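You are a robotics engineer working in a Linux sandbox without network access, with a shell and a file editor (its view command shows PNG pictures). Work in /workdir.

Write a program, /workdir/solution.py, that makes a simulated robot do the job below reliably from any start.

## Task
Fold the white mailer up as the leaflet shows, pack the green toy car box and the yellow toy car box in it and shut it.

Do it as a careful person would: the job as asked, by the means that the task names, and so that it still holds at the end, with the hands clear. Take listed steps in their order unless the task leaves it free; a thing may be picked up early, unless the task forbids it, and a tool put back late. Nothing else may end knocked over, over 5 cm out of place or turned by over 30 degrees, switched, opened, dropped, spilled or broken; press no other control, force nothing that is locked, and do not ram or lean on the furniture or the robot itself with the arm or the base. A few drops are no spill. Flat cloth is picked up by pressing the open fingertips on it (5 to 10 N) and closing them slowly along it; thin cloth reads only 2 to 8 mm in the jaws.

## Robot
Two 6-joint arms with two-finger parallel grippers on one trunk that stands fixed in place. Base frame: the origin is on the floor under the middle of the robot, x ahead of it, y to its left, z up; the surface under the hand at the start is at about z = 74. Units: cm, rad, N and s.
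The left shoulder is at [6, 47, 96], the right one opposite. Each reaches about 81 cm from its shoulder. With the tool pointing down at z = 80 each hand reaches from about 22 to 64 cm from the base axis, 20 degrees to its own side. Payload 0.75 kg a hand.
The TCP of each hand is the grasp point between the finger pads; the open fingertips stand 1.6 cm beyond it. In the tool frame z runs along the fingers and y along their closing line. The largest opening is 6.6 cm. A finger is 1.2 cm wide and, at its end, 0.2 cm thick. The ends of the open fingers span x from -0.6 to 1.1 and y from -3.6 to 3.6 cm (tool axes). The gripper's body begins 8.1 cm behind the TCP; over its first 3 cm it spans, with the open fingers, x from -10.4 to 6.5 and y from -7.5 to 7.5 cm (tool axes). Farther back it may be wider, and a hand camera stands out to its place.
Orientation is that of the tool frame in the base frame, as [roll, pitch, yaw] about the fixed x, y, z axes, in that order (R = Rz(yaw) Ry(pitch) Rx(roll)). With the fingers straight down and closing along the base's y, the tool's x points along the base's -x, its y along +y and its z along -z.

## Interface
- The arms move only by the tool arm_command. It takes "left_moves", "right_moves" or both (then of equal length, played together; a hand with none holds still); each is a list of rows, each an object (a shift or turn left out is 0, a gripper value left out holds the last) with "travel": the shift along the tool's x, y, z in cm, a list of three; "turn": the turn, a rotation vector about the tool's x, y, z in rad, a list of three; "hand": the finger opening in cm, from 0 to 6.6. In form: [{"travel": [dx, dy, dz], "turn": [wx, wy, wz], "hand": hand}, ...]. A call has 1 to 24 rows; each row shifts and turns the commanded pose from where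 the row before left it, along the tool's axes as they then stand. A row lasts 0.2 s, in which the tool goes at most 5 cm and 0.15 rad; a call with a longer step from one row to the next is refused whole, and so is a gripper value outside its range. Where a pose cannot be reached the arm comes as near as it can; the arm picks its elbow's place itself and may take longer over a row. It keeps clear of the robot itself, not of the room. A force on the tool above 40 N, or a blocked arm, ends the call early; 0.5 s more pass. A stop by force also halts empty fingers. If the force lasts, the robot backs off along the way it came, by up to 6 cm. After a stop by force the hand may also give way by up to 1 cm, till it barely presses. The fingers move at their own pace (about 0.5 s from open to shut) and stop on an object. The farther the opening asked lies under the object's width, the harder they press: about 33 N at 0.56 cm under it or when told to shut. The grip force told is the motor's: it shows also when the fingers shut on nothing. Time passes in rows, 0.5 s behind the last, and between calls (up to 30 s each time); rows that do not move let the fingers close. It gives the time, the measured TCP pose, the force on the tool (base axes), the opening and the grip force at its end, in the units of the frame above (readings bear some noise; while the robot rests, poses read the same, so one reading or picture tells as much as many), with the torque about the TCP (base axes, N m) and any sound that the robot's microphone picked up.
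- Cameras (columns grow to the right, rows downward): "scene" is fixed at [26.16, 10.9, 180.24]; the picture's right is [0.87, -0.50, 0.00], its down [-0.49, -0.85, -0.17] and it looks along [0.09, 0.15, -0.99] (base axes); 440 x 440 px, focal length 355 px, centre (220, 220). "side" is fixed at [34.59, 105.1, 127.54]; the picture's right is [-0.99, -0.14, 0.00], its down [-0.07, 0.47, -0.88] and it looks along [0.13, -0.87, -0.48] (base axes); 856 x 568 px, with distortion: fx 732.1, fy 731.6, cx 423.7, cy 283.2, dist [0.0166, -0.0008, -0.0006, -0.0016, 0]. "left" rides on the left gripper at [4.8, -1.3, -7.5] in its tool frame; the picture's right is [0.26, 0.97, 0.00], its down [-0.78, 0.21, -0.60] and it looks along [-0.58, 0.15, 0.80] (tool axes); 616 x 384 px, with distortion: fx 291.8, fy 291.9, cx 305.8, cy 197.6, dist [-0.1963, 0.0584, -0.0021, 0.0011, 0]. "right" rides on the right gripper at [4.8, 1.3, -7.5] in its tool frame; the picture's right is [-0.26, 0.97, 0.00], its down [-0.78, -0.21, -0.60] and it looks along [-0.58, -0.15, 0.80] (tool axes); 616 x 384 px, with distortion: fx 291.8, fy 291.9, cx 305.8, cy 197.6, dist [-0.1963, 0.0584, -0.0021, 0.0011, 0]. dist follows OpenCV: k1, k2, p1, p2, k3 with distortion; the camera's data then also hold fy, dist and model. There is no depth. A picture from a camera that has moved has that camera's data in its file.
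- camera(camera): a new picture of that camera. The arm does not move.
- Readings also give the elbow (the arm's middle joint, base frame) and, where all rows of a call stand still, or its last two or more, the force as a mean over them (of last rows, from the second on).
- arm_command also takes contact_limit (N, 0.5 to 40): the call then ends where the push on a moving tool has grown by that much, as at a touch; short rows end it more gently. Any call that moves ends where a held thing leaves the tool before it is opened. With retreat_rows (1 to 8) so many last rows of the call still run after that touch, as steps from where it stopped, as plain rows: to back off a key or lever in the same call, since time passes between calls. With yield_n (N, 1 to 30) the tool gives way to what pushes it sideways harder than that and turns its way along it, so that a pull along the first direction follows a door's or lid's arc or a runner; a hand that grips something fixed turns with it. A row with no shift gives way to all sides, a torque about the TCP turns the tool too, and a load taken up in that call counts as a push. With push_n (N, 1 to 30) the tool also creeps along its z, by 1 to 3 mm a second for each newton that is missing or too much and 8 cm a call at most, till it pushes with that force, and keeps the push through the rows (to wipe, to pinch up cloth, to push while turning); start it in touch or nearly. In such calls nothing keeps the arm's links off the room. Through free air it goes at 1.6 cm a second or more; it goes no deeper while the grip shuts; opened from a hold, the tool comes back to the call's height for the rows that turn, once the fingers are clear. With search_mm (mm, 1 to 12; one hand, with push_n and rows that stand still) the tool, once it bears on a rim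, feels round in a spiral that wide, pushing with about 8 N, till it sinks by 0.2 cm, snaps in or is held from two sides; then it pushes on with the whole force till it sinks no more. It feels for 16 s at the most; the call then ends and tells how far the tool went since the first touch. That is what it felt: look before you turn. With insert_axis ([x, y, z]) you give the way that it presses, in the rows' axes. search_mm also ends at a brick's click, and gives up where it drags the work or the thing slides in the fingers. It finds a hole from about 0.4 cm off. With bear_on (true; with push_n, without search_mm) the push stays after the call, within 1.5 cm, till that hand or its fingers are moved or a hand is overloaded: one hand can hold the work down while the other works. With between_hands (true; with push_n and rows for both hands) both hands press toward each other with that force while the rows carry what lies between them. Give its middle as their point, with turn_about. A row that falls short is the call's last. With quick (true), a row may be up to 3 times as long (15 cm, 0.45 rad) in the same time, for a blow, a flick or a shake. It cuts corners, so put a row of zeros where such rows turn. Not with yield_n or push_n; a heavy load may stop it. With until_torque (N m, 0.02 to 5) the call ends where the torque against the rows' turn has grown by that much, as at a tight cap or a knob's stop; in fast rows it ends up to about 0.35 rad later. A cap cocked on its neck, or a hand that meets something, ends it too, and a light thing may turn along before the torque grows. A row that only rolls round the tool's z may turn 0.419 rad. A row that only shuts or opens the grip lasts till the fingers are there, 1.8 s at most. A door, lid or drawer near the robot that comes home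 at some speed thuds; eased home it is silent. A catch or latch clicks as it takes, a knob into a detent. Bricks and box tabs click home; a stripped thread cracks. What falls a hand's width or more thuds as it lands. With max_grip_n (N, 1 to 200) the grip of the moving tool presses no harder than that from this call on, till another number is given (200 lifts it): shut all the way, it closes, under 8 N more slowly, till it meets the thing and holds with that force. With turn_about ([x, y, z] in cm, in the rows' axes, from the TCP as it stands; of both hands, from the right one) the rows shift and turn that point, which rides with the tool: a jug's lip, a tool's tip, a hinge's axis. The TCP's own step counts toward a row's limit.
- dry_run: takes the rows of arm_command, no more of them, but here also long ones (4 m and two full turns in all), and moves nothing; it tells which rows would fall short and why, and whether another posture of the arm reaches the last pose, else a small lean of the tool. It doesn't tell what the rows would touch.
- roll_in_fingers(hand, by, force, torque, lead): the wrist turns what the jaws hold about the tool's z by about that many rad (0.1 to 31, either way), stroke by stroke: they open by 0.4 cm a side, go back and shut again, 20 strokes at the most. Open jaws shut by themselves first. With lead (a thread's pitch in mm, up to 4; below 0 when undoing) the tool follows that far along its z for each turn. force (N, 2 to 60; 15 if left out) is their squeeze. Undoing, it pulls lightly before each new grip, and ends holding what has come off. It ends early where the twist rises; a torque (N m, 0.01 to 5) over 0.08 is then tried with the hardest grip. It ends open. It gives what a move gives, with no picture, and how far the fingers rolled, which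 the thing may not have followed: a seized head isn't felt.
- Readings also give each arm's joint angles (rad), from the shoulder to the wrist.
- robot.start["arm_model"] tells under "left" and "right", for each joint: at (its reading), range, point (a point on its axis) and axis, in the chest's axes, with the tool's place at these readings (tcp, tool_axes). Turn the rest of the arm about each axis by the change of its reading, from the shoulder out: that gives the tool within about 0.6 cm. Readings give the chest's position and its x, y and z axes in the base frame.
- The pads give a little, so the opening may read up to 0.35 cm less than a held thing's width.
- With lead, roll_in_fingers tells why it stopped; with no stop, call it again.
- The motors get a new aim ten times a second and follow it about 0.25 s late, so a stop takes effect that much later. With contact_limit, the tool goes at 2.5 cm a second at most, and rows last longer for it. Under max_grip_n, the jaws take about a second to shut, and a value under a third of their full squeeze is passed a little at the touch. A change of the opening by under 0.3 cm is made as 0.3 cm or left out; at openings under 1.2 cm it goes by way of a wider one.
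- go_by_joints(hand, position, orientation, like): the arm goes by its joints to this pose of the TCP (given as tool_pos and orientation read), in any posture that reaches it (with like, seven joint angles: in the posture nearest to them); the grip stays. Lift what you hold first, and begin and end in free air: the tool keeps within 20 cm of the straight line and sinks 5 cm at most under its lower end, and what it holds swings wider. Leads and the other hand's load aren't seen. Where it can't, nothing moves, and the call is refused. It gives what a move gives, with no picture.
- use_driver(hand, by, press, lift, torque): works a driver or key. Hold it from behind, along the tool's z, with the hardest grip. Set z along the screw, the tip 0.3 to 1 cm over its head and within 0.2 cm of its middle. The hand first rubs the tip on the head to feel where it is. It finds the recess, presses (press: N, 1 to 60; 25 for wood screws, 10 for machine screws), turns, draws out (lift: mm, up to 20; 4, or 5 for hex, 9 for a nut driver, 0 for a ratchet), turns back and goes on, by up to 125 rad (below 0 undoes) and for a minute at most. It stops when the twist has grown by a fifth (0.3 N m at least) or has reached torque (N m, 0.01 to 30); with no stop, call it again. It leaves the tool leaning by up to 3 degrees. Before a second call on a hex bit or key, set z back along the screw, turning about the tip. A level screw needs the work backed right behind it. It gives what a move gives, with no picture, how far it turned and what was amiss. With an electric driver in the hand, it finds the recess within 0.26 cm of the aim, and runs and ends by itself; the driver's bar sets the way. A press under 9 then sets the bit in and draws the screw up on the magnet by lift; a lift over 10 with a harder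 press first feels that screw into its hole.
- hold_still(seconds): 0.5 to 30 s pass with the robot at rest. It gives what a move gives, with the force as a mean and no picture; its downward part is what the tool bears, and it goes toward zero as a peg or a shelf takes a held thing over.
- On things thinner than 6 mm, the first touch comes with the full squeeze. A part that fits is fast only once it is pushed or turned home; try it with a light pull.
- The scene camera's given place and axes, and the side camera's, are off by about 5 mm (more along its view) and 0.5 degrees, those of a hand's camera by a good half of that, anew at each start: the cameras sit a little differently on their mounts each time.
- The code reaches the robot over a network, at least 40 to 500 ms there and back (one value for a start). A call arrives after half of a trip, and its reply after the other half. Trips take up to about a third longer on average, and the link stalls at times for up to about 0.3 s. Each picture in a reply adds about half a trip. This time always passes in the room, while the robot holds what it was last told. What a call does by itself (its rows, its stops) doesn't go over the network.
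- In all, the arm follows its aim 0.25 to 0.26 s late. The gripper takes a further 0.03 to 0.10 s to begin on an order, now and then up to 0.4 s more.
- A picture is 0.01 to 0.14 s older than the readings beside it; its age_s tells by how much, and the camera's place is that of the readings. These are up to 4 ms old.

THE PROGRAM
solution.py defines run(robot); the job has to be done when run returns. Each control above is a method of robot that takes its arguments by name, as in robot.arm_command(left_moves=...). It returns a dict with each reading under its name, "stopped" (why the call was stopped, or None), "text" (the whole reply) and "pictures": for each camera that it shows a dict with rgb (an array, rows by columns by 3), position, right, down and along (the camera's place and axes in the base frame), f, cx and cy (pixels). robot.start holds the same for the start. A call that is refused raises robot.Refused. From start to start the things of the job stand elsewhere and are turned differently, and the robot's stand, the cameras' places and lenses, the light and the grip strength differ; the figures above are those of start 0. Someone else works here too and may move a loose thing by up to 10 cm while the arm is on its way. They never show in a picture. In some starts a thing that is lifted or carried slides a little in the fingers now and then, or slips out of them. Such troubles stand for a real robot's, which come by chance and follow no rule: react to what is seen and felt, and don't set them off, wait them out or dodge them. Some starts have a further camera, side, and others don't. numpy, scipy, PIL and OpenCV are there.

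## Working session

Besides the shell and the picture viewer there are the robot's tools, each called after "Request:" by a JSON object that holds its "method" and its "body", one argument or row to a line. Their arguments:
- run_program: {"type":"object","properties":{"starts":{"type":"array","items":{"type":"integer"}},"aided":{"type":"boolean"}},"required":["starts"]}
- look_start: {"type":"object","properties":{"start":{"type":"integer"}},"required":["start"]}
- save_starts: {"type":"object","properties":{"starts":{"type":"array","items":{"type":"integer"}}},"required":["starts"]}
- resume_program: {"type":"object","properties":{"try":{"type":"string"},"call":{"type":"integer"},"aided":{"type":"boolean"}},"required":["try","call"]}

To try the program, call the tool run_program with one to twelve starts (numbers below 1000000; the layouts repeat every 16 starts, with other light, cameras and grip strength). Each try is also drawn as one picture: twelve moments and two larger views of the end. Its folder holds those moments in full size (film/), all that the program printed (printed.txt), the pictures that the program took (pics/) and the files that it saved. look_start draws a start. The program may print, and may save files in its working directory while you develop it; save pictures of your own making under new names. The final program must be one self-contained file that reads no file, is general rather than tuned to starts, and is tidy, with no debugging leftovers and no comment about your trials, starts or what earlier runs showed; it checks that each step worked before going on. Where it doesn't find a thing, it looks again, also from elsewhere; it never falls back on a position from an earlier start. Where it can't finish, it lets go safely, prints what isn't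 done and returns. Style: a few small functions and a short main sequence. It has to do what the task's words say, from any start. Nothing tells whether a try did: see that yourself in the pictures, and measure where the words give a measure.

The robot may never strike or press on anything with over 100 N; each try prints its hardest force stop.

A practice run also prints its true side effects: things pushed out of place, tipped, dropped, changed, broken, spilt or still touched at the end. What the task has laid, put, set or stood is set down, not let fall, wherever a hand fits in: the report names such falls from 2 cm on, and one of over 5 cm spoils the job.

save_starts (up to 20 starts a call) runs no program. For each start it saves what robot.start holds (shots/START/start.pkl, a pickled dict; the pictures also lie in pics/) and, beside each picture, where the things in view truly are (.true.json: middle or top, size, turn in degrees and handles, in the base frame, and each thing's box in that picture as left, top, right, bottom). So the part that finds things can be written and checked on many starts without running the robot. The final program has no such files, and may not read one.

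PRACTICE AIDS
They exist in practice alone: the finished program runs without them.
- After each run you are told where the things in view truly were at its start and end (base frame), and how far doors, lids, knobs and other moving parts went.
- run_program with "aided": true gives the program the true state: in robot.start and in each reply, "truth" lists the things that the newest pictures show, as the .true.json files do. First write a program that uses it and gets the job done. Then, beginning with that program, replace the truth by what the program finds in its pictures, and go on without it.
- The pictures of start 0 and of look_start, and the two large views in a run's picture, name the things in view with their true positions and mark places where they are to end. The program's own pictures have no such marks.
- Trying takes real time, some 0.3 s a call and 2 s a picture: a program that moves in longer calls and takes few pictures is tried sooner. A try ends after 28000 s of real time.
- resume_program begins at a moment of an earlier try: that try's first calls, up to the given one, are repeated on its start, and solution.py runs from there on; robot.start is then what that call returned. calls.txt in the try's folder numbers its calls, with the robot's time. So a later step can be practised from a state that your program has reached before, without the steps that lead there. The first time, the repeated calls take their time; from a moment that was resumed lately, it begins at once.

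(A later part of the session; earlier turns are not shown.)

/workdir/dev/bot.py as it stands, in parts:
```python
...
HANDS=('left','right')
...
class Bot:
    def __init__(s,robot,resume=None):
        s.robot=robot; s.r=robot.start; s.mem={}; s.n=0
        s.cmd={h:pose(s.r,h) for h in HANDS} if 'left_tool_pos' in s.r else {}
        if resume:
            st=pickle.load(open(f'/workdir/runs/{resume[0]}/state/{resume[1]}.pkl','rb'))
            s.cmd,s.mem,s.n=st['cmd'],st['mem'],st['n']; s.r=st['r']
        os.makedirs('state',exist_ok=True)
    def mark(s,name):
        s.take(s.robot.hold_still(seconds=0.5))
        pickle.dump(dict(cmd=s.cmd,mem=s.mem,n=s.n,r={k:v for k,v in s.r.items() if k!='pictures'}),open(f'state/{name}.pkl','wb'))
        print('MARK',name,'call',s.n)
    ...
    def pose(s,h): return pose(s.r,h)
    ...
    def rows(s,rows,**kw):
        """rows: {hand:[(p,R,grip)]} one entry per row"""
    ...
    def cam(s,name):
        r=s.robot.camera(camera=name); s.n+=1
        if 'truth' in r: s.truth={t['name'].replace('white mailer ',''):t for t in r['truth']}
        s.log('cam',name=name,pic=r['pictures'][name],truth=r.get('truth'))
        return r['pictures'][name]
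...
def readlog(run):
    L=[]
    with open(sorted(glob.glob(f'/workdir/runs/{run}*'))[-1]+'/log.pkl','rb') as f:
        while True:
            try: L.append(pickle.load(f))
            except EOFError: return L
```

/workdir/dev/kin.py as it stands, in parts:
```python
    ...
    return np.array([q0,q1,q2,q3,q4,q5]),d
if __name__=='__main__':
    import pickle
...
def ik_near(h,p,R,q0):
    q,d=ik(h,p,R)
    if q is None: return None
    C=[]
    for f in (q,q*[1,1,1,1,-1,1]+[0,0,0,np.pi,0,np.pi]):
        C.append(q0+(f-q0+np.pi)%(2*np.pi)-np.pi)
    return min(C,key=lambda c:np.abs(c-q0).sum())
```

View /workdir/start0/pics/000_scene.png

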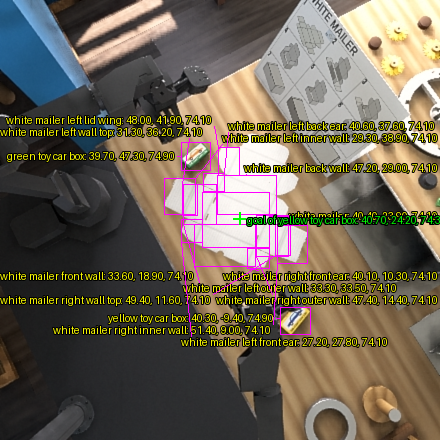

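```bash
cd /workdir && cat > /tmp/lag.py <<'E'
import sys; sys.path.insert(0,'/workdir/dev')
from bot import *
import matplotlib
E
python3 -c "import matplotlib; print(matplotlib.__version__)"; cat > /tmp/lag.py <<'E'
import sys; sys.path.insert(0,'/workdir/dev')
from bot import *
L=[e for e in readlog('010') if e['kind']=='move']
for h in HANDS:
    prev=None; k=0
    for e in L:
        q=np.delete(e['r'][h+'_joint angles'],2); qr=kin.ik_near(h,*pose(e['r'],h),q); qc=kin.ik_near(h,*e['cmd'][h],q)
        if qc is None or qr is None: continue
        if prev is not None and np.abs(qc-prev[0]).max()>1e-4:
            k+=1
            if k<22: print(h[0],e['n'],'dcmd',np.degrees(qc-prev[0]).round(1),'lag',np.degrees(qc-qr).round(2),np.array(e['r'][h+'_contact_force']))
        prev=qc,qr
print(L[5]['r']['text'])
E
python3 /tmp/lag.py
```

```text
l 5 dcmd [ 31.9  33.5 -10.2   0.  -23.4  31.9] lag [-0.01 -0.32 -1.    0.14 -0.32  0.12] [-3.9  4.1  1.5]
l 6 dcmd [ 3.  -1.2  5.4  0.  -4.2  3. ] lag [ 0.2  -1.72  0.24 -0.03 -0.46  0.33] [ 4.8 -4.  -3.1]
l 8 dcmd [ 0.2  0.1 -0.8  0.   0.7  0.2] lag [ 0.21 -1.58 -0.55  0.03 -0.13  0.19] [ 0.2  0.4 -2.9]
l 9 dcmd [-1.3  0.7 -0.1  0.  -0.5 -1.3] lag [-0.26 -0.9  -0.72 -0.01 -0.31 -0.33] [-2.5  2.9 -0.1]
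l 10 dcmd [ 1.1 -0.4  0.6  0.  -0.2  1.1] lag [ 0.24 -1.25 -0.13  0.04 -0.27  0.32] [ 0.7 -0.7 -0.5]
l 11 dcmd [-3.   0.8 -5.1  0.   4.3 57. ] lag [-0.29 -0.51 -0.85 -0.1  -0.07  0.37] [-4.4  3.8  0.6]
l 12 dcmd [ 5.8 -0.9  9.8 -0.  -8.9  5.8] lag [ 0.18 -1.53  0.59 -0.02 -0.56  0.16] [ 3.6 -3.5 -1.2]
l 14 dcmd [ 0.8  0.2  0.1  0.  -0.3  0.8] lag [ 0.26 -1.33  0.38  0.01 -0.44  0.23] [ 2.2 -3.  -0.9]
l 15 dcmd [-0.9 -0.3  0.8  0.  -0.5 -0.9] lag [-0.24 -1.65  0.33 -0.05 -0.36 -0.35] [ 3.5 -5.  -2.8]
l 16 dcmd [-0.6  0.8 -2.1  0.   1.3 -0.6] lag [-0.31 -0.75 -0.93 -0.04  0.12 -0.37] [-2.9  2.2  0.3]
l 17 dcmd [  -5.2    0.2   -8.6    0.     8.4 -125.2] lag [-0.37 -0.56 -0.88  0.19  0.01 -0.87] [-4.2  3.9  0.9]
l 18 dcmd [ 2.   1.   4.9  0.  -5.9  2. ] lag [ 0.16 -0.48  0.45  0.21 -0.53  0.33] [ 1.5 -0.7  1.6]
l 20 dcmd [ 0.8 -0.4  0.4  0.   0.   0.8] lag [ 0.31 -0.99  0.45  0.15 -0.37  0.51] [ 1.4 -1.4  0.3]
l 21 dcmd [ 0.8 -0.3  0.8 -0.  -0.5  0.8] lag [ 0.24 -1.27  0.26  0.07 -0.21  0.5 ] [ 3.4 -2.8  0.4]
l 22 dcmd [-0.5 -0.1 -0.4  0.   0.5 -0.5] lag [-0.24 -1.36 -0.16  0.14  0.02 -0.03] [ 1.4 -1.9 -0.6]
l 23 dcmd [ -6.2 -10.3  18.8  32.7 -35.9  23.4] lag [ 0.05 -1.55 -0.14 -0.44 -0.01  0.6 ] [ 4.1 -4.6 -3.1]
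l 24 dcmd [ 4.8 -1.2  5.9  6.1 -5.5 -2.3] lag [ 0.29 -1.64  0.2  -1.29 -0.13  1.5 ] [ 3.8 -4.6 -2.1]
l 26 dcmd [ -0.2  -0.1  -2.8 -10.9   2.5  10.7] lag [ 0.07 -1.45 -1.16 -1.04  0.33  1.22] [-0.1  0.6 -3.4]
l 27 dcmd [-1.7  0.  -0.5  2.5  0.9 -3.9] lag [-0.27 -1.39 -0.96  0.15  0.25 -0.24] [-2.  -0.6 -2.4]
l 28 dcmd [-0.9 -2.9  1.2 -2.4  1.7  1.7] lag [-0.29 -1.61  0.12 -0.66  0.21  0.82] [ 4.5 -4.1 -4.6]
l 30 dcmd [ -2.    4.2  -3.8   4.6   0.3 -61.3] lag [-0.25 -0.31 -0.96 -0.32 -0.14 -0.03] [-3.5  2.3  2.7]
r 87 dcmd [ 20.4  63.5 -65.8   0.    2.3  20.4] lag [ 0.12 -0.7  -1.15 -0.02  0.07  0.04] [ -6.3 -10.6   0.5]
r 88 dcmd [ 2.3 -3.7 13.5  0.  -9.8  2.3] lag [ 0.02 -2.76  0.6  -0.05 -0.51  0.27] [ 6.7 12.9 -4. ]
r 90 dcmd [ 1.4 -1.1  2.5  0.  -1.4  1.4] lag [ 0.07 -2.74  0.53 -0.04 -0.35  0.19] [ 6.8 12.3 -3.3]
r 91 dcmd [ 0.2 -1.7  1.1  0.   0.5  0.2] lag [ 0.19 -2.7   0.63  0.07 -0.24  0.1 ] [ 6.3 11.7 -3.1]
r 92 dcmd [ 0.1  0.8  0.2  0.  -1.   0.1] lag [ 0.2  -1.86  0.33  0.05 -0.35  0.11] [ 2.1  2.3 -0.2]
r 93 dcmd [ -3.9   5.6 -17.3   0.   11.6  56.1] lag [-0.3  -0.64 -1.06 -0.09  0.14  0.37] [ -6.5 -11.4   0.6]
r 94 dcmd [ 1.6  1.  -0.3  0.  -0.8  1.6] lag [ 0.17 -0.85 -0.4  -0.09 -0.47  0.37] [ -5.6 -10.4   1.6]
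r 96 dcmd [ 0.2  3.  -6.4 -0.   3.4  0.2] lag [ 0.23 -0.96 -0.52 -0.04 -0.14  0.31] [ -5.6 -10.8   1.1]
r 97 dcmd [-0.4  0.9 -0.2  0.  -0.8 -0.4] lag [-0.13 -1.19  0.13  0.03 -0.67 -0.05] [ -5.9 -10.1   0.2]
r 98 dcmd [-1.1 -4.1  8.5 -0.  -4.4 -1.1] lag [-0.22 -2.65  0.74 -0.12 -0.45 -0.3 ] [ 7.4 13.7 -2.6]
r 99 dcmd [  -0.4   -0.9   -1.6    0.     2.5 -120.4] lag [-0.26 -2.71  0.74 -0.1  -0.61 -0.58] [ 7.4 12.4 -2.9]
r 100 dcmd [  2.3  -8.3  18.9   0.  -10.6   2.3] lag [-0.12 -2.57  0.42  0.2  -0.38  0.15] [ 6.  11.2 -3.4]
r 102 dcmd [-0.  -1.   1.4  0.  -0.4 -0. ] lag [-0.13 -2.45  0.21  0.2  -0.28  0.13] [ 6.2 10.6 -1.6]
r 103 dcmd [ 0.6  1.6 -3.5  0.   1.9  0.6] lag [ 0.06 -0.81 -0.98  0.26  0.17  0.08] [-4.2 -8.9  1.1]
r 104 dcmd [-0.3 -2.6  6.7  0.  -4.  -0.3] lag [-0.27 -2.51  0.31  0.23 -0.27 -0.2 ] [ 5.5 10.7 -2.1]
r 105 dcmd [ -1.7 -12.5  26.3  -5.5 -43.6  62.4] lag [ 0.16 -2.2   0.21 -0.22 -0.67  0.43] [ 3.8  7.2 -3.9]
r 106 dcmd [ 1.9  0.9  3.5 -3.1 -4.2  4.7] lag [ 0.07 -1.44  0.5  -0.44 -0.81  0.72] [ 2.   4.3 -0.2]
r 108 dcmd [-1.5  0.1  0.7  1.5 -0.9 -2.6] lag [-0.17 -1.35  0.44 -0.01 -0.55 -0.21] [ 1.6  2.6 -0.4]
r 109 dcmd [ 0.5  0.7 -0.5 -0.7 -0.2  1. ] lag [ 0.21 -0.64 -0.14 -0.26 -0.5   0.3 ] [-0.2 -1.6  1.9]
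r 110 dcmd [-0.2 -2.1  3.1 -0.1 -1.   0. ] lag [-0.02 -2.28  0.3  -0.01 -0.46 -0.03] [ 4.3  7.9 -2.9]
r 112 dcmd [ -0.8   0.4  -6.8   2.4   6.3 -58.2] lag [-0.3  -1.63 -0.76  0.15 -0.26 -0.78] [-2.2 -2.6 -2.5]
t: 11.1
left_tool_pos: [33.0, 17.24, 80.53]
left_orientation: [3.12, -0.019, 3.14]
left_contact_force: [0.7, -0.7, -0.5]
left_moment: [0.08, 0.06, -0.07]
left_width: 6.6
left_gripper_force: 0.0
left_joint angles: [0.834, 0.449, 0.0, 1.85, 0.0, 0.873, 0.833]
left_elbow: [18.3, 33.4, 120.5]
right_tool_pos: [32.91, -24.96, 102.76]
right_orientation: [-3.14, -0.007, 3.136]
right_contact_force: [0.1, 0.7, 1.7]
right_moment: [-0.01, 0.01, -0.04]
right_width: 6.6
right_gripper_force: 0.0
right_joint angles: [0.684, -0.028, 0.0, 1.712, 0.003, 1.464, 0.688]
right_elbow: [10.01, -43.81, 126.2]
left joints allow a turn about the tool's z of: [3.84, -2.094]
chest position: [-0.0, 0.01, 96.0]
chest axes: [[1.0, 0.0, 0.0], [0.0, 1.0, 0.0], [0.0, 0.0, 1.0]]Traceback (most recent call last):
  File "<string>", line 1, in <module>
    import matplotlib; print(matplotlib.__version__)
    ^^^^^^^^^^^^^^^^^
ModuleNotFoundError: No module named 'matplotlib'
```

```bash
cd /workdir && ls runs/*/log.pkl; cat > /tmp/lag2.py <<'E'
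import sys; sys.path.insert(0,'/workdir/dev')
from bot import *
from scipy.optimize import least_squares
def levers(q):
    def U(q):
        p,R,e,w=kin.fk('right',q); return np.array([e[2],w[2],R[2,2],R[2,0]])
    return np.array([-(U(q+1e-4*np.eye(6)[i])-U(q))/1e-4 for i in range(6)])
L=[e for e in readlog('010') if e['kind']=='move']
for h in HANDS:
    prev=None; rows=[]
    for e in L:
        q=np.delete(e['r'][h+'_joint angles'],2); qr=kin.ik_near(h,*pose(e['r'],h),q); qc=kin.ik_near(h,*e['cmd'][h],q)
        if qc is None or qr is None: continue
        if prev is not None and np.abs(qc-prev[0]).max()>1e-4 and e['cmd'][h][0][2]>78:
            d=np.degrees(qr-prev[1]); rows.append((np.degrees(qc-qr),np.where((abs(d)>0.15)&(abs(d)<8),np.sign(d),0),levers(qr),np.degrees(qc-prev[0])))
        prev=qc,qr
    lag=np.array([r[0] for r in rows]); s=np.array([r[1] for r in rows]); Lv=np.array([r[2] for r in rows])
    g=Lv@np.array([0.5,1.0,9,-1.0])/100
    for j in range(6):
        m=s[:,j]!=0
        A=np.c_[np.ones(m.sum()),g[m,j],s[m,j],s[m,j]*abs(g[m,j])]
        if j==0: A=A[:,[0,2]]
        o=least_squares(lambda x:np.r_[A@x-lag[m,j],x*.02],np.zeros(A.shape[1]),loss='soft_l1',f_scale=.1)
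        print(h,j,m.sum(),o.x,'rms',o.fun.std().round(2),'g',g[m,j].min().round(2),g[m,j].max().round(2))
E
python3 /tmp/lag2.py; python3 dev/cal.py >/dev/null 2>&1; python3 dev/cal2.py | grep -v '^ *\['; cat dev/cal.py
```

```text
runs/010_start14/log.pkl
left 0 48 [-0.    0.28] rms 4.53 g 0.0 0.0
left 1 38 [  5.73 -15.33  -4.07  10.75] rms 1.61 g 0.39 0.51
left 2 43 [-0.31 -0.28  0.4   0.75] rms 5.41 g 0.16 0.26
left 3 40 [  0.     3.27   0.29 -11.88] rms 32.05 g -0.03 0.01
left 4 53 [-0.02 -3.45  0.12  3.15] rms 13.02 g -0.07 0.04
left 5 41 [-0.02 67.57  0.36 -3.53] rms 31.99 g -0.0 0.01
right 0 48 [-0.04  0.2 ] rms 1.56 g 0.0 0.0
right 1 54 [ 3.55 -7.34  3.25 -3.33] rms 1.31 g 0.5 0.75
right 2 63 [-2.05  6.36 -0.22  2.78] rms 6.18 g 0.23 0.31
right 3 35 [-0.03 -1.04 -0.08 12.62] rms 14.66 g -0.03 0.02
right 4 78 [-0.11 -4.86  0.19  0.01] rms 13.28 g -0.07 0.05
right 5 52 [  0.18 -21.14   0.23   1.31] rms 18.0 g -0.0 0.01
left 0 rms [0.11 0.11 0.14 0.14 0.07 0.09] dq [-2.2 -0.3  0.4  4.7  0.8  0.1] cam [-0.   0.1  0. ] [-0.09 -0.02  0.03] flex [-0.  0.  0. -0. -0. -0.] bl [-0.  0. -0. -0. -0. -0.] [0.02 0.02 0.06]
left 1 rms [0.09 0.11 0.13 0.15 0.07 0.09] dq [-2.2 -0.4 -0.2  4.4  0.7  0.2] cam [-0.   0.2  0. ] [-0.06 -0.01 -0.02] flex [ 0.   0.   0.3 -1.9 -0.1 -1.5] bl [ 0. -0.  0. -0.  0.  0.] [0.01 0.03 0.04]
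left 2 rms [0.1  0.1  0.14 0.15 0.07 0.08] dq [-2.2 -0.1  0.1  4.5  0.7  0. ] cam [-0.   0.2  0. ] [-0.07 -0.   -0.02] flex [-0. -0. -0. -0. -0.  0.] bl [ 0.  -0.1  0.1 -0.4 -0.1 -0.1] [-0.01  0.03  0.05]
left 3 rms [0.09 0.1  0.13 0.15 0.08 0.08] dq [-2.2 -0.2 -0.2  4.4  0.7  0.2] cam [-0.   0.2  0. ] [-0.04 -0.02 -0.05] flex [0.  0.1 0.4 0.1 0.5 0.1] bl [ 0.  -0.2 -0.2 -0.3 -0.2  0. ] [-0.01  0.02  0.04]
right 0 rms [0.05 0.13 0.06 0.1  0.06 0.08] dq [ 0.4  0.6 -1.3 -1.8  2.9 -2.6] cam [-0.1  0.2 -0. ] [-0.3  -0.05  0.08] flex [ 0. -0. -0. -0.  0.  0.] bl [ 0.  0.  0. -0.  0.  0.] [0.19 0.16 0.02]
right 1 rms [0.04 0.13 0.05 0.12 0.05 0.06] dq [ 0.4  1.3 -1.5 -1.9  2.9 -2.6] cam [-0.1  0.3 -0. ] [-0.32 -0.03  0.09] flex [-0.  -0.1  0.  -1.3  0.4  1.6] bl [ 0.  0. -0. -0. -0. -0.] [0.15 0.1  0.03]
right 2 rms [0.04 0.13 0.06 0.11 0.05 0.06] dq [ 0.4  0.4 -0.7 -1.9  2.9 -2.6] cam [-0.1  0.3 -0. ] [-0.32 -0.05  0.04] flex [-0. -0. -0.  0.  0. -0.] bl [ 0.   0.4 -0.7 -0.1  0.1  0.3] [0.15 0.12 0.01]
right 3 rms [0.04 0.13 0.05 0.12 0.05 0.06] dq [ 0.4  0.6 -0.8 -1.9  2.9 -2.6] cam [-0.1  0.3 -0. ] [-0.32 -0.04  0.08] flex [ 0.  -0.1  0.1  0.2  0.4 -1.1] bl [-0.   0.6 -0.8 -0.2  0.   0.3] [0.14 0.1  0.02]
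import sys; sys.path.insert(0,'/workdir/dev')
from bot import *
import flat
sp=np.load('dev/startposes.npy')[14]; F=Frame(sp[0],sp[1],np.degrees(sp[2]))
out=[];ims=[]
for e in readlog('010'):
    if e['kind']!='cam' or e['name']=='scene': continue
    h=e['name']; c=e['pic']; R,p,info=flat.fit(c,F); tp,tR=pose(e['r'],h)
    dR=R.T@camR(c); tip=tp+tR@[0,0,1.6]; tip2=p+dR@(tip-c['position'])
    q=np.delete(e['r'][h+'_joint angles'],2)
    print(e['n'],h[0],info['n'],info['inl'],'q',q.round(1),'rot(tool)',np.degrees(tR.T@Rot.from_matrix(dR).as_rotvec()).round(1),'dtip(tool)',tR.T@(tip2-tip),'world',tip2-tip)
    out.append((e,R,p,info))
pickle.dump(out,open('/tmp/cal.pkl','wb'))Traceback (most recent call last):
  File "/workdir/dev/cal2.py", line 28, in <module>
    print(np.array(G)[[0,3,7,10]])
          ~~~~~~~~~~~^^^^^^^^^^^^
IndexError: index 10 is out of bounds for axis 0 with size 10
```

```bash
cd /workdir && sed -i "s/and e\['cmd'\]\[h\]\[0\]\[2\]>78:/and e['cmd'][h][0][2]>78 and np.degrees(abs(qc-qr)).max()<3 and np.degrees(abs(qc-qr))[[0,3,5]].max()<1.3:/; s/loss='soft_l1'/loss='cauchy'/" /tmp/lag2.py && cat >> /tmp/lag2.py <<'E'
    for j in (1,2):
        m=s[:,j]!=0; o=np.argsort(g[m,j]); print(h,j,' '.join('%.2f%s%.1f'%(a,'^' if b>0 else 'v',c) for a,b,c in zip(g[m,j][o],s[m,j][o],lag[m,j][o])))
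E
python3 /tmp/lag2.py; cat runs/010_start14/printed.txt | head -30
```

```text
left 0 33 [-0.03  0.24] rms 0.12 g 0.0 0.0
left 1 28 [ 0.09 -2.49  0.17  1.06] rms 0.65 g 0.39 0.51
left 2 32 [-0.25 -0.63  0.51  0.03] rms 0.24 g 0.16 0.26
left 3 23 [-0.09 -0.04  0.19 -8.34] rms 0.32 g -0.03 0.01
left 4 35 [-0.09 -3.86  0.16  1.96] rms 0.17 g -0.07 0.04
left 5 24 [-0.01  1.71  0.31 -0.86] rms 0.33 g -0.0 0.01
left 1 0.39v-0.4 0.40v-0.1 0.40v0.1 0.40v0.1 0.41v-0.9 0.41v-0.4 0.41v-0.7 0.41v-0.9 0.41v-1.7 0.42v-1.5 0.42v-1.6 0.42v-1.7 0.42v-1.6 0.42v-1.4 0.43v-1.6 0.43^-0.4 0.43v-1.6 0.44v-1.7 0.44^-0.3 0.44v-1.7 0.45^-1.8 0.45v-1.7 0.45v-1.7 0.45^-0.4 0.46^-0.4 0.47^-0.4 0.50^-1.7 0.51^-0.5
left 2 0.16^0.4 0.17^0.2 0.17v-0.8 0.17^0.2 0.18^-0.0 0.18^0.1 0.18^0.1 0.19^-0.0 0.19v-0.9 0.19^0.1 0.19^-1.0 0.20^0.3 0.20^0.4 0.20v-0.9 0.21v-0.8 0.22^0.1 0.22v-1.2 0.22v-0.6 0.22^0.1 0.22^0.1 0.22^0.3 0.22v-1.0 0.23^0.3 0.23^0.2 0.23^0.4 0.23v-1.0 0.23^0.5 0.23v-0.8 0.24^0.1 0.24v-1.0 0.24^-0.1 0.26v-0.8
right 0 38 [-0.03  0.2 ] rms 0.13 g 0.0 0.0
right 1 45 [ 3.77 -7.74  3.29 -3.44] rms 0.33 g 0.5 0.75
right 2 51 [-2.19  6.93 -0.33  3.03] rms 0.29 g 0.23 0.3
right 3 25 [-0.02 -1.1   0.08  4.63] rms 0.3 g -0.03 0.02
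right 4 64 [-0.07 -6.96  0.17 -0.41] rms 0.16 g -0.07 0.05
right 5 41 [ 0.13 -0.63  0.25  0.13] rms 0.34 g -0.0 0.01
right 1 0.50^1.4 0.50^1.4 0.50^1.4 0.50^1.5 0.50^1.4 0.50^1.5 0.50^1.5 0.50^1.5 0.50^1.5 0.50^1.4 0.50^1.5 0.50^1.4 0.51^1.4 0.51^1.4 0.51^1.4 0.51^1.4 0.51^1.4 0.51^1.5 0.59v-2.0 0.62v-2.1 0.62v-2.2 0.64v-2.3 0.64^-0.5 0.64v-2.4 0.65^-0.4 0.65^-1.6 0.65^-0.6 0.66^-0.6 0.66v-1.6 0.66^-0.6 0.67^-0.8 0.67^-0.5 0.71v-2.5 0.71v-2.5 0.72v-1.7 0.72v-2.7 0.72v-1.6 0.72v-2.7 0.73v-2.8 0.73^-0.6 0.73^-0.8 0.73v-2.7 0.74^-1.0 0.74^-1.2 0.75v-2.7
right 2 0.23^0.3 0.24^0.1 0.24^0.0 0.25v-0.9 0.25^-0.1 0.25^0.2 0.25^0.3 0.25v-0.9 0.25v-1.0 0.25v-0.9 0.25^-0.0 0.26^0.1 0.26^-0.1 0.26^-0.0 0.26^0.0 0.27^0.1 0.27^0.1 0.27^0.1 0.27^0.2 0.27^0.1 0.27^0.0 0.28v-1.2 0.28^0.2 0.28^0.3 0.28^0.1 0.28v-0.9 0.28v-1.1 0.28v-0.6 0.29v-1.2 0.29^0.4 0.29^0.5 0.29^0.7 0.29^0.6 0.29^0.3 0.29^0.5 0.29^0.5 0.29^0.5 0.29^0.3 0.29v-0.4 0.29v0.1 0.29v-0.5 0.29^0.2 0.30v-0.6 0.30v-0.7 0.30^0.4 0.30v-1.0 0.30^0.8 0.30^0.6 0.30v-0.7 0.30v-0.8 0.30v0.7
   >> ['left hand out of reach, approached as far as the arm can: row 1 (row 1: joint 6 at its end (1 is at the shoulder); short by 1.8 cm and 0.0 rad)']
   >> ['left hand out of reach, approached as far as the arm can: row 1 (row 1: joint 6 at its end (1 is at the shoulder); short by 0.2 cm and 0.07 rad)']
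   >> ['left hand out of reach, approached as far as the arm can: row 1 (row 1: joint 6 at its end (1 is at the shoulder); short by 0.5 cm and 0.07 rad)']
   >> ['left hand out of reach, approached as far as the arm can: row 2 (row 2: joint 6 at its end (1 is at the shoulder); short by 0.2 cm and 0.087 rad)']
   >> ['left hand out of reach, approached as far as the arm can: row 1 (row 1: joint 6 at its end (1 is at the shoulder); short by 0.3 cm and 0.087 rad)']
   >> ['left hand out of reach, approached as far as the arm can: row 1 (row 1: joint 6 at its end (1 is at the shoulder); short by 1.0 cm and 0.017 rad)']
   >> ["left hand out of reach, approached as far as the arm can: row 3 (row 3: the arm can't take that pose from this posture; short by 0.2 cm and 0.087 rad)"]
   >> ["left hand out of reach, approached as far as the arm can: row 1 (row 1: the arm can't take that pose from this posture; short by 0.2 cm and 0.087 rad)"]
   >> ["left hand out of reach, approached as far as the arm can: row 1 (row 1: the arm can't take that pose from this posture; short by 0.3 cm and 0.087 rad)"]
   >> ["left hand out of reach, approached as far as the arm can: row 1 (row 1: the arm can't take that pose from this posture; short by 0.6 cm and 0.087 rad)"]
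   >> ["left hand out of reach, approached as far as the arm can: row 1 (row 1: the arm can't take that pose from this posture; short by 2.5 cm and 0.087 rad)"]
   >> ["right hand out of reach, approached as far as the arm can: row 5 (row 5: the arm can't take that pose from this posture; short by 0.6 cm and 0.087 rad)"]
   >> ["right hand out of reach, approached as far as the arm can: row 1 (row 1: the arm can't take that pose from this posture; short by 0.9 cm and 0.052 rad)"]
   >> ['right hand out of reach, approached as far as the arm can: row 1 (row 1: joint 6 at its end (1 is at the shoulder); short by 0.3 cm and 0.087 rad)']
   >> ['right hand out of reach, approached as far as the arm can: row 1 (row 1: joint 6 at its end (1 is at the shoulder); short by 0.2 cm and 0.105 rad)']
   >> ['right hand out of reach, approached as far as the arm can: row 1 (row 1: joint 6 at its end (1 is at the shoulder); short by 0.2 cm and 0.087 rad)']
   >> ['right hand out of reach, approached as far as the arm can: row 1 (row 1: joint 6 at its end (1 is at the shoulder); short by 0.3 cm and 0.105 rad)']
   >> ["right hand out of reach, approached as far as the arm can: row 2 (row 2: the arm can't take that pose from this posture; short by 0.4 cm and 0.105 rad)"]
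   >> ["right hand out of reach, approached as far as the arm can: row 1 (row 1: the arm can't take that pose from this posture; short by 0.4 cm and 0.105 rad)"]
   >> ['right hand out of reach, approached as far as the arm can: row 10 (row 10: joint 4 at its end (1 is at the shoulder); short by 0.3 cm and 0.07 rad)']
   >> ['right hand out of reach, approached as far as the arm can: row 2 (row 2: joint 4 at its end (1 is at the shoulder); short by 1.1 cm and 0.122 rad)']
   >> ['right hand out of reach, approached as far as the arm can: row 7 (row 7: joint 4 at its end (1 is at the shoulder); short by 2.9 cm and 0.052 rad)']
176  l p[31.95 45.   75.51] e[-0.05  0.    0.61] de[-0.1 -0.1  0.2] F[-2.5  0.9 22.3] w0.0  
   >> ['right hand out of reach, approached as far as the arm can: row 4 (row 4: joint 4 at its end (1 is at the shoulder); short by 2.4 cm and 0.052 rad)']
210  r p[ 35.51 -17.16  83.36] e[0.21 0.27 1.08] de[ 1.  -0.8  0.3] F[1.1 0.4 1.8] w0.0  
231  l p[33.18 15.12 75.77] e[0.18 0.12 0.87] de[0.1 0.1 0.3] F[-2.2  5.1 16.7] w0.0  
```

```bash
mkdir -p /workdir/src && cd /workdir && cat > src/a_core.py <<'E'
"""Fold the white mailer, pack the two toy car boxes in it and shut it."""
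from collections import namedtuple

import cv2
import numpy as np
from scipy.ndimage import gaussian_filter, map_coordinates
from scipy.optimize import least_squares
from scipy.spatial.transform import Rotation

TABLE = 74.0
X, Y, Z = np.eye(3)


class Failure(Exception):
    """A step that could not be done."""


# ---------------------------------------------------------------- geometry

def unit(v):
    return np.asarray(v, float) / np.linalg.norm(v)


def turn(axis, degrees):
    return cv2.Rodrigues(np.asarray(axis, float) * np.radians(degrees))[0]


def rotvec(R):
    return Rotation.from_matrix(R).as_rotvec()


def spin(vector):
    return cv2.Rodrigues(np.asarray(vector, float))[0]


def aim(fingers, closing):
    """Tool axes with the fingers along one direction and the closing line nearest to another."""
    z = unit(fingers)
    x = unit(np.cross(closing, z))
    return np.column_stack([x, np.cross(z, x), z])


# ---------------------------------------------------------------- arms

SHOULDER = np.array([6.0, -47.0, 96.0])
JOINT_AXES = [Z, Y, Y, Z, Y, Z]
LINKS = np.array([[0, 0, 0], [5.955, 0, 30], [0, 0, 30], [0, 0, 0], [0, 0, 0], [0, 0, 19.97]])
JOINT_LOW = np.array([-3.054, -1.815, 0.035, -3.054, -1.833, -3.054])
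JOINT_HIGH = np.array([3.054, 1.222, 3.107, 3.054, 2.199, 3.054])
STIFFNESS = np.array([85, 300, 250, 30, 66, 20.0])      # N m / rad
SAG = np.radians([0, 2.35, 1.4, 3, 5, 0])               # per unit of gravity load
FRICTION = np.radians([0.22, 0, 0.3, 0.13, 0.15, 0.25])
LOAD_FRICTION = np.radians([0, 1.3, 1.0, 0, 0, 0])
TIP = 1.6                                               # fingertips beyond the TCP
OPEN = 6.6

Pose = namedtuple("Pose", "tip R grip force", defaults=(None, None))


def chain(q):
    """TCP pose of the right arm, with the place and axis of each joint."""
    p, R, places, axes = SHOULDER, np.eye(3), [], []
    for angle, axis, link in zip(q, JOINT_AXES, LINKS):
        places.append(p)
        axes.append(R @ axis)
        R = R @ spin(axis * angle)
        p = p + R @ link
    return p, R, np.array(places), np.array(axes)


def solve_chain(p, R, near):
    """Joint angles of the right arm for a TCP pose, in the posture nearest to `near`."""
    wrist = p - R @ LINKS[5] - SHOULDER
    upper, fore, kink = np.linalg.norm(LINKS[1]), LINKS[2, 2], np.arctan2(LINKS[1, 0], LINKS[1, 2])
    bend = np.arccos(np.clip((wrist @ wrist - upper ** 2 - fore ** 2) / (2 * upper * fore), -1, 1))
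    waist = np.arctan2(wrist[1], wrist[0])
    lift = np.arctan2(np.hypot(*wrist[:2]), wrist[2]) - np.arctan2(fore * np.sin(bend), upper + fore * np.cos(bend))
    W = (spin(Z * waist) @ spin(Y * (lift + bend))).T @ R
    roll, pitch, twist = np.arctan2(W[1, 2], W[0, 2]), np.arccos(np.clip(W[2, 2], -1, 1)), np.arctan2(W[2, 1], -W[2, 0])
    options = [np.array([waist, lift - kink, bend + kink, roll + k * np.pi, pitch * (1 - 2 * k), twist + k * np.pi])
               for k in (0, 1)]
    options = [near + (q - near + np.pi) % (2 * np.pi) - np.pi for q in options]
    return min(options, key=lambda q: np.abs(q - near).sum())


class Arm:
    """One arm: where its fingertips truly are, and what to command to bring them somewhere.

    The left arm is the mirror image of the right one. `offset` holds the errors of the joint
    readings; sag, friction and the wanted push are fed forward through the joints' stiffness.
    """

    def __init__(self, name, reply):
        self.name = name
        self.side = 1 if name == "right" else -1
        self.mirror = np.diag([1.0, self.side, 1.0])
        self.offset = np.zeros(6)
        self.mount = np.zeros(6)
        self.bias = np.zeros(6)
        self.slip = np.zeros(6)
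        self.push = np.zeros(3)
        self.read(reply)
        self.resync()

    def forward(self, q):
        p, R = chain(q)[:2]
        return self.mirror @ p, self.mirror @ R @ self.mirror

    def inverse(self, p, R, near):
        return solve_chain(self.mirror @ p, self.mirror @ R @ self.mirror, near)

    def read(self, reply):
        get = lambda key: np.array(reply[f"{self.name}_{key}"], float)
        self.read_pose = get("tool_pos"), Rotation.from_euler("xyz", get("orientation")).as_matrix()
        self.q = np.delete(get("joint angles"), 2)
        exact = self.inverse(*self.read_pose, self.q)
        if np.abs(exact - self.q).max() < 0.01:
            self.q = exact
        self.force, self.moment = get("contact_force"), get("moment")
        self.width = float(get("width"))

    def true_pose(self, q):
        p, R = self.forward(q + self.offset)
        return Pose(p + TIP * R[:, 2], R)

    @property
    def now(self):
        return self.true_pose(self.q)

    @property
    def goal(self):
        return self.true_pose(self.aimed)

    def joints_for(self, pose, near):
        return self.inverse(pose.tip - TIP * pose.R[:, 2], pose.R, near + self.offset) - self.offset

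    def lead(self, q, slip, push):
        """How far the command has to run ahead of the joints."""
        p, R, places, axes = chain(q)
        lever = lambda point: np.cross(axes, point - places)
        joint = np.arange(6)
        load = -(0.5 * (joint < 2) * lever(places[2])[:, 2] + (joint < 3) * lever(places[3])[:, 2]
                 + np.cross(axes, R @ [-1, 0, 9])[:, 2]) / 100
        torque = lever(p + TIP * R[:, 2]) @ (self.mirror @ push) / 100
        return -SAG * load + slip * (FRICTION + LOAD_FRICTION * np.abs(load)) + torque / STIFFNESS

    def resync(self):
        """Estimate the commanded pose from the readings, as needed after a stopped call."""
        p, R, places, axes = chain(self.q)
        torque = np.cross(axes, p - places) @ (self.mirror @ self.force) / 100
        torque += axes @ (self.side * self.mirror @ self.moment)
        self.aimed, self.slip, self.bias, self.push = self.q, np.zeros(6), np.zeros(6), np.zeros(3)
        self.command = self.q + self.lead(self.q, self.slip, self.push) - torque / STIFFNESS

    def learn(self):
        """In free air, take up what is left between aim and reading."""
        if not self.push.any():
            rest = self.command - self.q - self.lead(self.q, self.slip, self.push)
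            self.bias, self.aimed = np.clip(rest, -0.015, 0.015), self.q

    def row(self, q, grip, push):
        """The next row of arm_command, which brings the joints to q."""
        self.slip = np.clip(self.slip + (q - self.aimed) / 0.0015, -1, 1)
        p0, R0 = self.forward(self.command)
        self.aimed, self.push = q, push
        self.command = q + self.bias + self.lead(q, self.slip, push)
        p1, R1 = self.forward(self.command)
        row = {"travel": (R0.T @ (p1 - p0)).tolist(), "turn": rotvec(R0.T @ R1).tolist()}
        return row if grip is None else dict(row, hand=float(grip))


def within_reach(q, margin=0.05):
    return bool((q > JOINT_LOW + margin).all() and (q < JOINT_HIGH - margin).all() and q[2] > 0.4)


class Rig:
    """Both arms of the robot, moved by way points of their true fingertips."""

    def __init__(self, robot):
        self.robot = robot
        self.left, self.right = Arm("left", robot.start), Arm("right", robot.start)
        self.arms = self.left, self.right
        self.cameras = [name for name in ("scene", "side") if name in robot.start["pictures"]]
        self.heard = ""

    def move(self, ways, speed=15.0, by_joints=False):
        """Move each arm of `ways` through its poses, the arms keeping step; False if it was cut short."""
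        ways = {arm: [way] if isinstance(way, Pose) else list(way) for arm, way in ways.items()}
        tracks = {arm: [(arm.aimed, None, arm.push)] for arm in ways}
        for k in range(max(map(len, ways.values()))):
            legs = {arm: (arm.true_pose(tracks[arm][-1][0]), way[min(k, len(way) - 1)]) for arm, way in ways.items()}
            count = max(self.rows_needed(arm, tracks[arm][-1][0], *leg, speed, by_joints) for arm, leg in legs.items())
            for arm, (a, b) in legs.items():
                tracks[arm] += self.leg(arm, tracks[arm][-1], a, b, count, by_joints)
        return self.play({arm: track[1:] for arm, track in tracks.items()})

    @staticmethod
    def rows_needed(arm, q, a, b, speed, by_joints):
        rows = max(np.linalg.norm(b.tip - a.tip) / min(0.2 * speed, 3.0), np.linalg.norm(rotvec(a.R.T @ b.R)) / 0.1)
        if by_joints:
            rows = max(rows, np.abs(arm.joints_for(b, q) - q) @ [17, 17, 14, 9, 9, 9] * 0.7)
        return max(1, int(np.ceil(rows - 1e-6)))

    @staticmethod
    def leg(arm, last, a, b, count, by_joints):
        q0, _, push0 = last
        push1 = np.zeros(3) if b.force is None else np.asarray(b.force, float)
        q, swing, track = q0, rotvec(a.R.T @ b.R), []
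        for t in np.arange(1, count + 1) / count:
            if by_joints:
                q = q0 + t * (arm.joints_for(b, q0) - q0)
            else:
                q = arm.joints_for(Pose(a.tip + t * (b.tip - a.tip), a.R @ spin(t * swing)), q)
            if not within_reach(q):
                raise Failure(f"the {arm.name} arm cannot reach {b.tip.round()} {q.round(2)}")
            track.append((q, b.grip, push0 + t * (push1 - push0)))
        return track

    def play(self, tracks):
        for start in range(0, len(next(iter(tracks.values()))), 24):
            moves = {f"{arm.name}_moves": [arm.row(*step) for step in track[start:start + 24]]
                     for arm, track in tracks.items()}
            reply = self.take(self.robot.arm_command(**moves))
            if reply["stopped"] or "out of reach" in reply["text"]:
                for arm in tracks:
                    arm.resync()
                return False
        for arm in tracks:
            arm.learn()
        return True

    def take(self, reply):
        for arm in self.arms:
            arm.read(reply)
        self.reply = reply
        return reply

    def settle(self, poses, tolerance=0.12):
        """Move to poses in free air and correct until the fingertips are there."""
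        for _ in range(3):
            poses = {arm: pose for arm, pose in poses.items() if np.linalg.norm(arm.now.tip - pose.tip) > tolerance}
            if poses:
                self.move(poses)

    def look(self, camera):
        return self.robot.camera(camera=camera)["pictures"][camera]
E
cat > dev/dv.py <<'E'
"""dev helpers on top of src/*.py"""
import sys,os,re,pickle,glob
for _f in sorted(glob.glob('/workdir/src/[a-y]_*.py')): exec(compile(open(_f).read(),_f,'exec'))
np.set_printoptions(precision=2,suppress=True,linewidth=200)
DOWN=np.diag([-1.,1,-1])
class Counter:
    def __init__(s,robot): s.r=robot; s.n=0; s.start=robot.start; s.Refused=robot.Refused
    def __getattr__(s,k):
        f=getattr(s.r,k)
        def g(**kw):
            r=f(**kw); s.n+=1
            if 'truth' in r and r.get('pictures'): s.truth=r['truth']
            with open('log.pkl','ab') as o: pickle.dump(dict(n=s.n,kind=k,kw=kw,r=r),o)
            t=r.get('text','')
            extra=[l[:110] for l in t.split('\n') if l and not re.match(r'(t:|left_|right_|chest|stops so|left joints|right joints)',l)] if k!='camera' else []
            if extra: print(s.n,'>>',extra)
            return r
        return g
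class Dev(Rig):
    def __init__(s,robot,resume=None):
        c=Counter(robot); s.mem={}
        if resume:
            st=pickle.load(open(glob.glob(f'/workdir/runs/{resume[0]}*')[0]+f'/state/{resume[1]}.pkl','rb'))
            c.n=st['n']; c.start=st['start']; Rig.__init__(s,c); s.mem=st['mem']
            for a in s.arms: a.__dict__.update(st[a.name])
        else: Rig.__init__(s,c)
        s.start={k:v for k,v in c.start.items()}
        os.makedirs('state',exist_ok=True)
    def mark(s,name):
        s.take(s.robot.hold_still(seconds=0.5))
        pickle.dump(dict(n=s.robot.n,start=s.start,mem=s.mem,left=s.left.__dict__,right=s.right.__dict__),open(f'state/{name}.pkl','wb'))
        print('MARK',name,'call',s.robot.n)
    def truth(s,*cams,tag='',quiet=False):
        T={}
        for c in cams or ('scene',):
            s.look(c); T.update({t['name'].replace('white mailer ',''):t for t in s.robot.truth})
        m=T.get('white mailer',{})
        if 'centre' in m: s.mem['F']=Fr(*m['centre'][:2],m['yaw'])
        if not quiet: print(s.robot.n,tag,'T',m.get('centre'),m.get('yaw'),m.get('tilt') or '',' '.join(''.join(w[0] for w in k.split())+':%.0f'%t['now'] for k,t in sorted(T.items()) if 'now' in t and abs(t['now'])>0.5))
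        return T
    def show(s,arm,tag='',F=None):
        p=arm.now.tip
        print(s.robot.n,tag,arm.name[0],'tip',p if F is None else F.local(p),'F',arm.force,'w',arm.width)
class Fr:
    def __init__(s,x,y,yaw): s.o=np.array([x,y,74.]); s.R=turn(Z,yaw); s.yaw=yaw
    def __call__(s,u,v=None,w=None): return s.o+s.R@(np.array(u,float) if v is None else np.array([u,v,w],float))
    def local(s,p): return s.R.T@(p-s.o)
def readlog(run):
    L=[]
    with open(sorted(glob.glob(f'/workdir/runs/{run}*'))[-1]+'/log.pkl','rb') as f:
        while True:
            try: L.append(pickle.load(f))
            except EOFError: return L
E
cat > dev/mock.py <<'E'
"""Offline check of a solution.py: reach, joint limits, table, platform and hand-hand clearance."""
import sys,os,pickle,itertools; sys.path.insert(0,'/workdir/dev')
from dv import *
import dv
def box(x,y,z): return np.array(list(itertools.product(x,y,z)),float)
def parts(h,w):
    g=w/2; P=[]
    for s in(1,-1):
        P.append(np.vstack([box((-.55,.6),(s*g,s*(g+.2)),(1.6,)),box((-2.9,2.9),(s*(g+.4),s*(g+2.7)),(-4.7,)),box((-2,2),(s*(g+.6),s*(g+2.7)),(-7.7,))]))
    P.append(np.vstack([box((-1.8,1.8),(-7.5,7.5),(-7.7,-10.4)),box((-3.2,3.2),(-1.5,1.5),(-10.4,))]))
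    s=-1 if h=='left' else 1
    P.append(np.vstack([box((4.2,6.5),(s*.2,s*2.5),(-7.2,-9.6)),box((2,),(0,),(-9,))]))
    P.append(np.vstack([box((-10.4,-6),(-2.3,2.3),(-9.5,-14)),box((-2,),(-1,1),(-13,))]))
    P.append(box((-2.6,2.6),(-2.8,2.8),(-10.4,-22.5)))
    return P
def dist(A,B):
    v=A.mean(0)-B.mean(0)
    if v@v>900: return 9.
    for i in range(60):
        s=A[np.argmin(A@v)]-B[np.argmax(B@v)]; d=v-s
        if d@d<1e-9 or v@v<1e-4 or v@d<1e-3*(v@v): break
        v=v-d*min(1,v@d/(d@d))
    return np.linalg.norm(v)
def plat(P):
    return min(dist(P,box((-5,16.9),(y-10,y+10),(70,83))) for y in [P[:,1].mean()])
class Refused(Exception): pass
class Mock:
    Refused=Refused
    def __init__(s,start,state=None):
        s.start=start; s.arm={h:Arm(h,start) for h in('left','right')}; s.n=0
        if state:
            for h,a in s.arm.items(): a.__dict__.update(state[h])
            s.n=state['n']
        s.c={h:a.command.copy() for h,a in s.arm.items()}; s.q={h:a.q.copy() for h,a in s.arm.items()}; s.w={h:a.width for h,a in s.arm.items()}; s.rig=None; s.rows=0
    def world(s,h):
        a=s.arm[h]; q=s.q[h]+(getattr(s.rig,h).offset if s.rig else 0)
        p,R=a.forward(q); P=[x@R.T+p for x in parts(h,s.w[h])]
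        pl=chain(q)[2]@a.mirror; e,w=pl[2],pl[3]; d=(e-w)/30; cube=box((-2.2,2.2),(-2.2,2.2),(-2.2,2.2))
        P.append(np.vstack([cube+w+d*2,cube*1.2+w+d*10,cube*.8+e]))
        return P
    def reply(s,stopped=None):
        r=dict(stopped=stopped,text='',pictures={})
        for h,a in s.arm.items():
            p,R=a.forward(s.q[h])
            r.update({h+'_tool_pos':list(p),h+'_orientation':list(Rotation.from_matrix(R).as_euler('xyz')),h+'_width':s.w[h],h+'_contact_force':[0,0,0],h+'_moment':[0,0,0],h+'_joint angles':np.insert(s.q[h],2,0)})
        return r
    def arm_command(s,left_moves=None,right_moves=None,**kw):
        M={h:m for h,m in(('left',left_moves),('right',right_moves)) if m}; worst={}; s.n+=1
        def note(k,v):
            if k not in worst or v<worst[k]: worst[k]=v
        for i in range(len(next(iter(M.values())))):
            s.rows+=1
            for h,m in M.items():
                a=s.arm[h]; p,R=a.forward(s.c[h]); row=m[i]
                note(h[0]+' step',min(5-np.linalg.norm(row['travel']),(.15-np.linalg.norm(row['turn']))*10))
                q=a.inverse(p+R@row['travel'],R@spin(row['turn']),s.c[h]); s.w[h]=row.get('hand',s.w[h])
                m_=np.minimum(q-JOINT_LOW,JOINT_HIGH-q); note(h[0]+' joint%d'%m_.argmin(),m_.min()*10-0.3); note(h[0]+' sing',abs(q[4])*10-1.5); note(h[0]+' jump',0.5-np.abs(q-s.c[h]).max())
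                s.c[h]=q; sag=a.lead(q,0*q,np.zeros(3)); f=a.lead(q,1+0*q,np.zeros(3))-sag
                s.q[h]=np.clip(s.q[h],q-sag-f,q-sag+f)
            W={h:s.world(h) for h in s.c}
            for h in M:
                note(h[0]+' table',min(x[:,2].min() for x in W[h][2:])-74.3-0.7)
                note(h[0]+' plat',min(plat(x) for x in W[h])-1.5)
            note('hands',min(dist(a,b) for a in W['left'] for b in W['right'])-1.0)
        bad={k:round(float(v),1) for k,v in worst.items() if v<0}
        if bad: print(s.n,'** MOCK',bad)
        return s.reply()
    def hold_still(s,**kw): s.n+=1; return s.reply()
    def camera(s,camera): s.n+=1; return dict(stopped=None,truth=[],pictures={camera:s.start['pictures'].get(camera)})
if __name__=='__main__':
    src=open('/workdir/solution.py').read(); m=re.search(r"Dev\(robot,\('(\w+)','(\w+)'\)",src)
    if m:
        st=pickle.load(open(glob.glob(f'/workdir/runs/{m[1]}*')[0]+f'/state/{m[2]}.pkl','rb')); M=Mock(st['start'],st)
    else: M=Mock(pickle.load(open(f'/workdir/shots/{sys.argv[1] if len(sys.argv)>1 else 14}/start.pkl','rb')))
    os.makedirs('/tmp/mock',exist_ok=True); os.chdir('/tmp/mock'); open('log.pkl','w').close()
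    i0=dv.Dev.__init__
    def init(s,*a,**k): i0(s,*a,**k); M.rig=s
    dv.Dev.__init__=init; dv.Dev.show=lambda *a,**k:None; dv.Dev.truth=lambda s,*c,**k:([s.look(x) for x in c or('scene',)],{})[1]
    ns={}; exec(src,ns); ns['run'](M); print('mock done',M.n,'calls',M.rows,'rows')
E
cat > solution.py <<'E'
import sys; sys.path.insert(0,'/workdir/dev')
from dv import *
def run(robot):
    b=Dev(robot); L,R=b.arms
    L.offset=np.radians([-2.2,-0.3,0.4,4.7,0.8,0.1]); R.offset=np.radians([0.4,0.6,-1.3,-1.8,2.9,-2.6])
    F=b.mem['F']=Fr(32.3,14.4,-96.4); u,v=F.R[:,0],F.R[:,1]
    RL=aim(-Z+.25*u,v); RL=RL if RL[:,0]@u>0 else aim(-Z+.25*u,-v)
    RR=aim(-Z,u); RR=RR if RR[0,0]<0 else aim(-Z,-u)
    b.move({L:Pose(L.now.tip*[1,1,0]+[0,0,100],L.now.R),R:Pose(R.now.tip*[1,1,0]+[0,0,100],R.now.R)})
    b.move({R:Pose(F(24,0,12),RR,OPEN)},by_joints=True)
    b.move({L:Pose(F(2,0,12),RL,0)},by_joints=True)
    for P in (F(2,0,3),F(2,0,1)):
        b.move({L:Pose(P,RL)}); b.show(L,'',F)
    b.move({L:Pose(F(2,0,.28),RL,0,-12*Z)},speed=3); b.show(L,'hold',F)
    b.mark('held')
    for el,pre,sp in ((75,1.0,2),(75,1.0,8),(75,2.0,8),(55,1.0,8),(55,2.0,8)):
        z=-Z*np.sin(np.radians(el))-u*np.cos(np.radians(el)); Rr=aim(z,RR[:,1]); low=Rr[:,1]*(-np.sign(Rr[2,1]))*3.5
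        at=lambda uu,w,f=None:Pose(F(uu,0,w)-low,Rr,OPEN,f)
        b.move({R:[at(22.0,3),at(21.9,.8)]}); b.settle({R:at(21.9,.8)})
        b.move({R:at(21.9,0,-4*Z)},speed=2); p=F.local(R.now.tip+low); w0=p[2]; f0=R.force
        b.move({R:[at(21.9,w0,-1*Z),at(21.55-pre,w0,-1*Z)]},speed=2); print(el,pre,sp,'touch',p,f0,'push',F.local(R.now.tip+low),R.force,'hold',F.local(L.now.tip))
        b.look('right')
        b.move({R:at(21.3-pre,1.5,-.01*Z)},speed=sp); print('  lifted',F.local(R.now.tip+low)); b.truth('right')
        b.move({R:[at(23,1.5),at(23,3)]}); b.truth('scene')
E
python3 dev/mock.py
```

```text
MARK held call 8
75 1.0 2 touch [22.09 -0.13 -0.35] [0. 0. 0.] push [20.66  0.01 -0.47] [0. 0. 0.] hold [ 1.37 -0.64 -0.68]
  lifted [20.34  0.04  1.48]
75 1.0 8 touch [22.08 -0.07 -0.33] [0. 0. 0.] push [20.64 -0.04 -0.45] [0. 0. 0.] hold [ 1.37 -0.64 -0.68]
  lifted [20.32 -0.01  1.49]
75 2.0 8 touch [22.08 -0.07 -0.33] [0. 0. 0.] push [19.64 -0.04 -0.45] [0. 0. 0.] hold [ 1.37 -0.64 -0.68]
  lifted [19.32 -0.01  1.49]
55 1.0 8 touch [22.08 -0.1  -0.37] [0. 0. 0.] push [20.6  -0.1  -0.48] [0. 0. 0.] hold [ 1.37 -0.64 -0.68]
  lifted [20.29 -0.07  1.48]
55 2.0 8 touch [22.11 -0.08 -0.38] [0. 0. 0.] push [19.63 -0.04 -0.5 ] [0. 0. 0.] hold [ 1.37 -0.64 -0.68]
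  lifted [19.31 -0.01  1.48]
mock done 48 calls 139 rows
```

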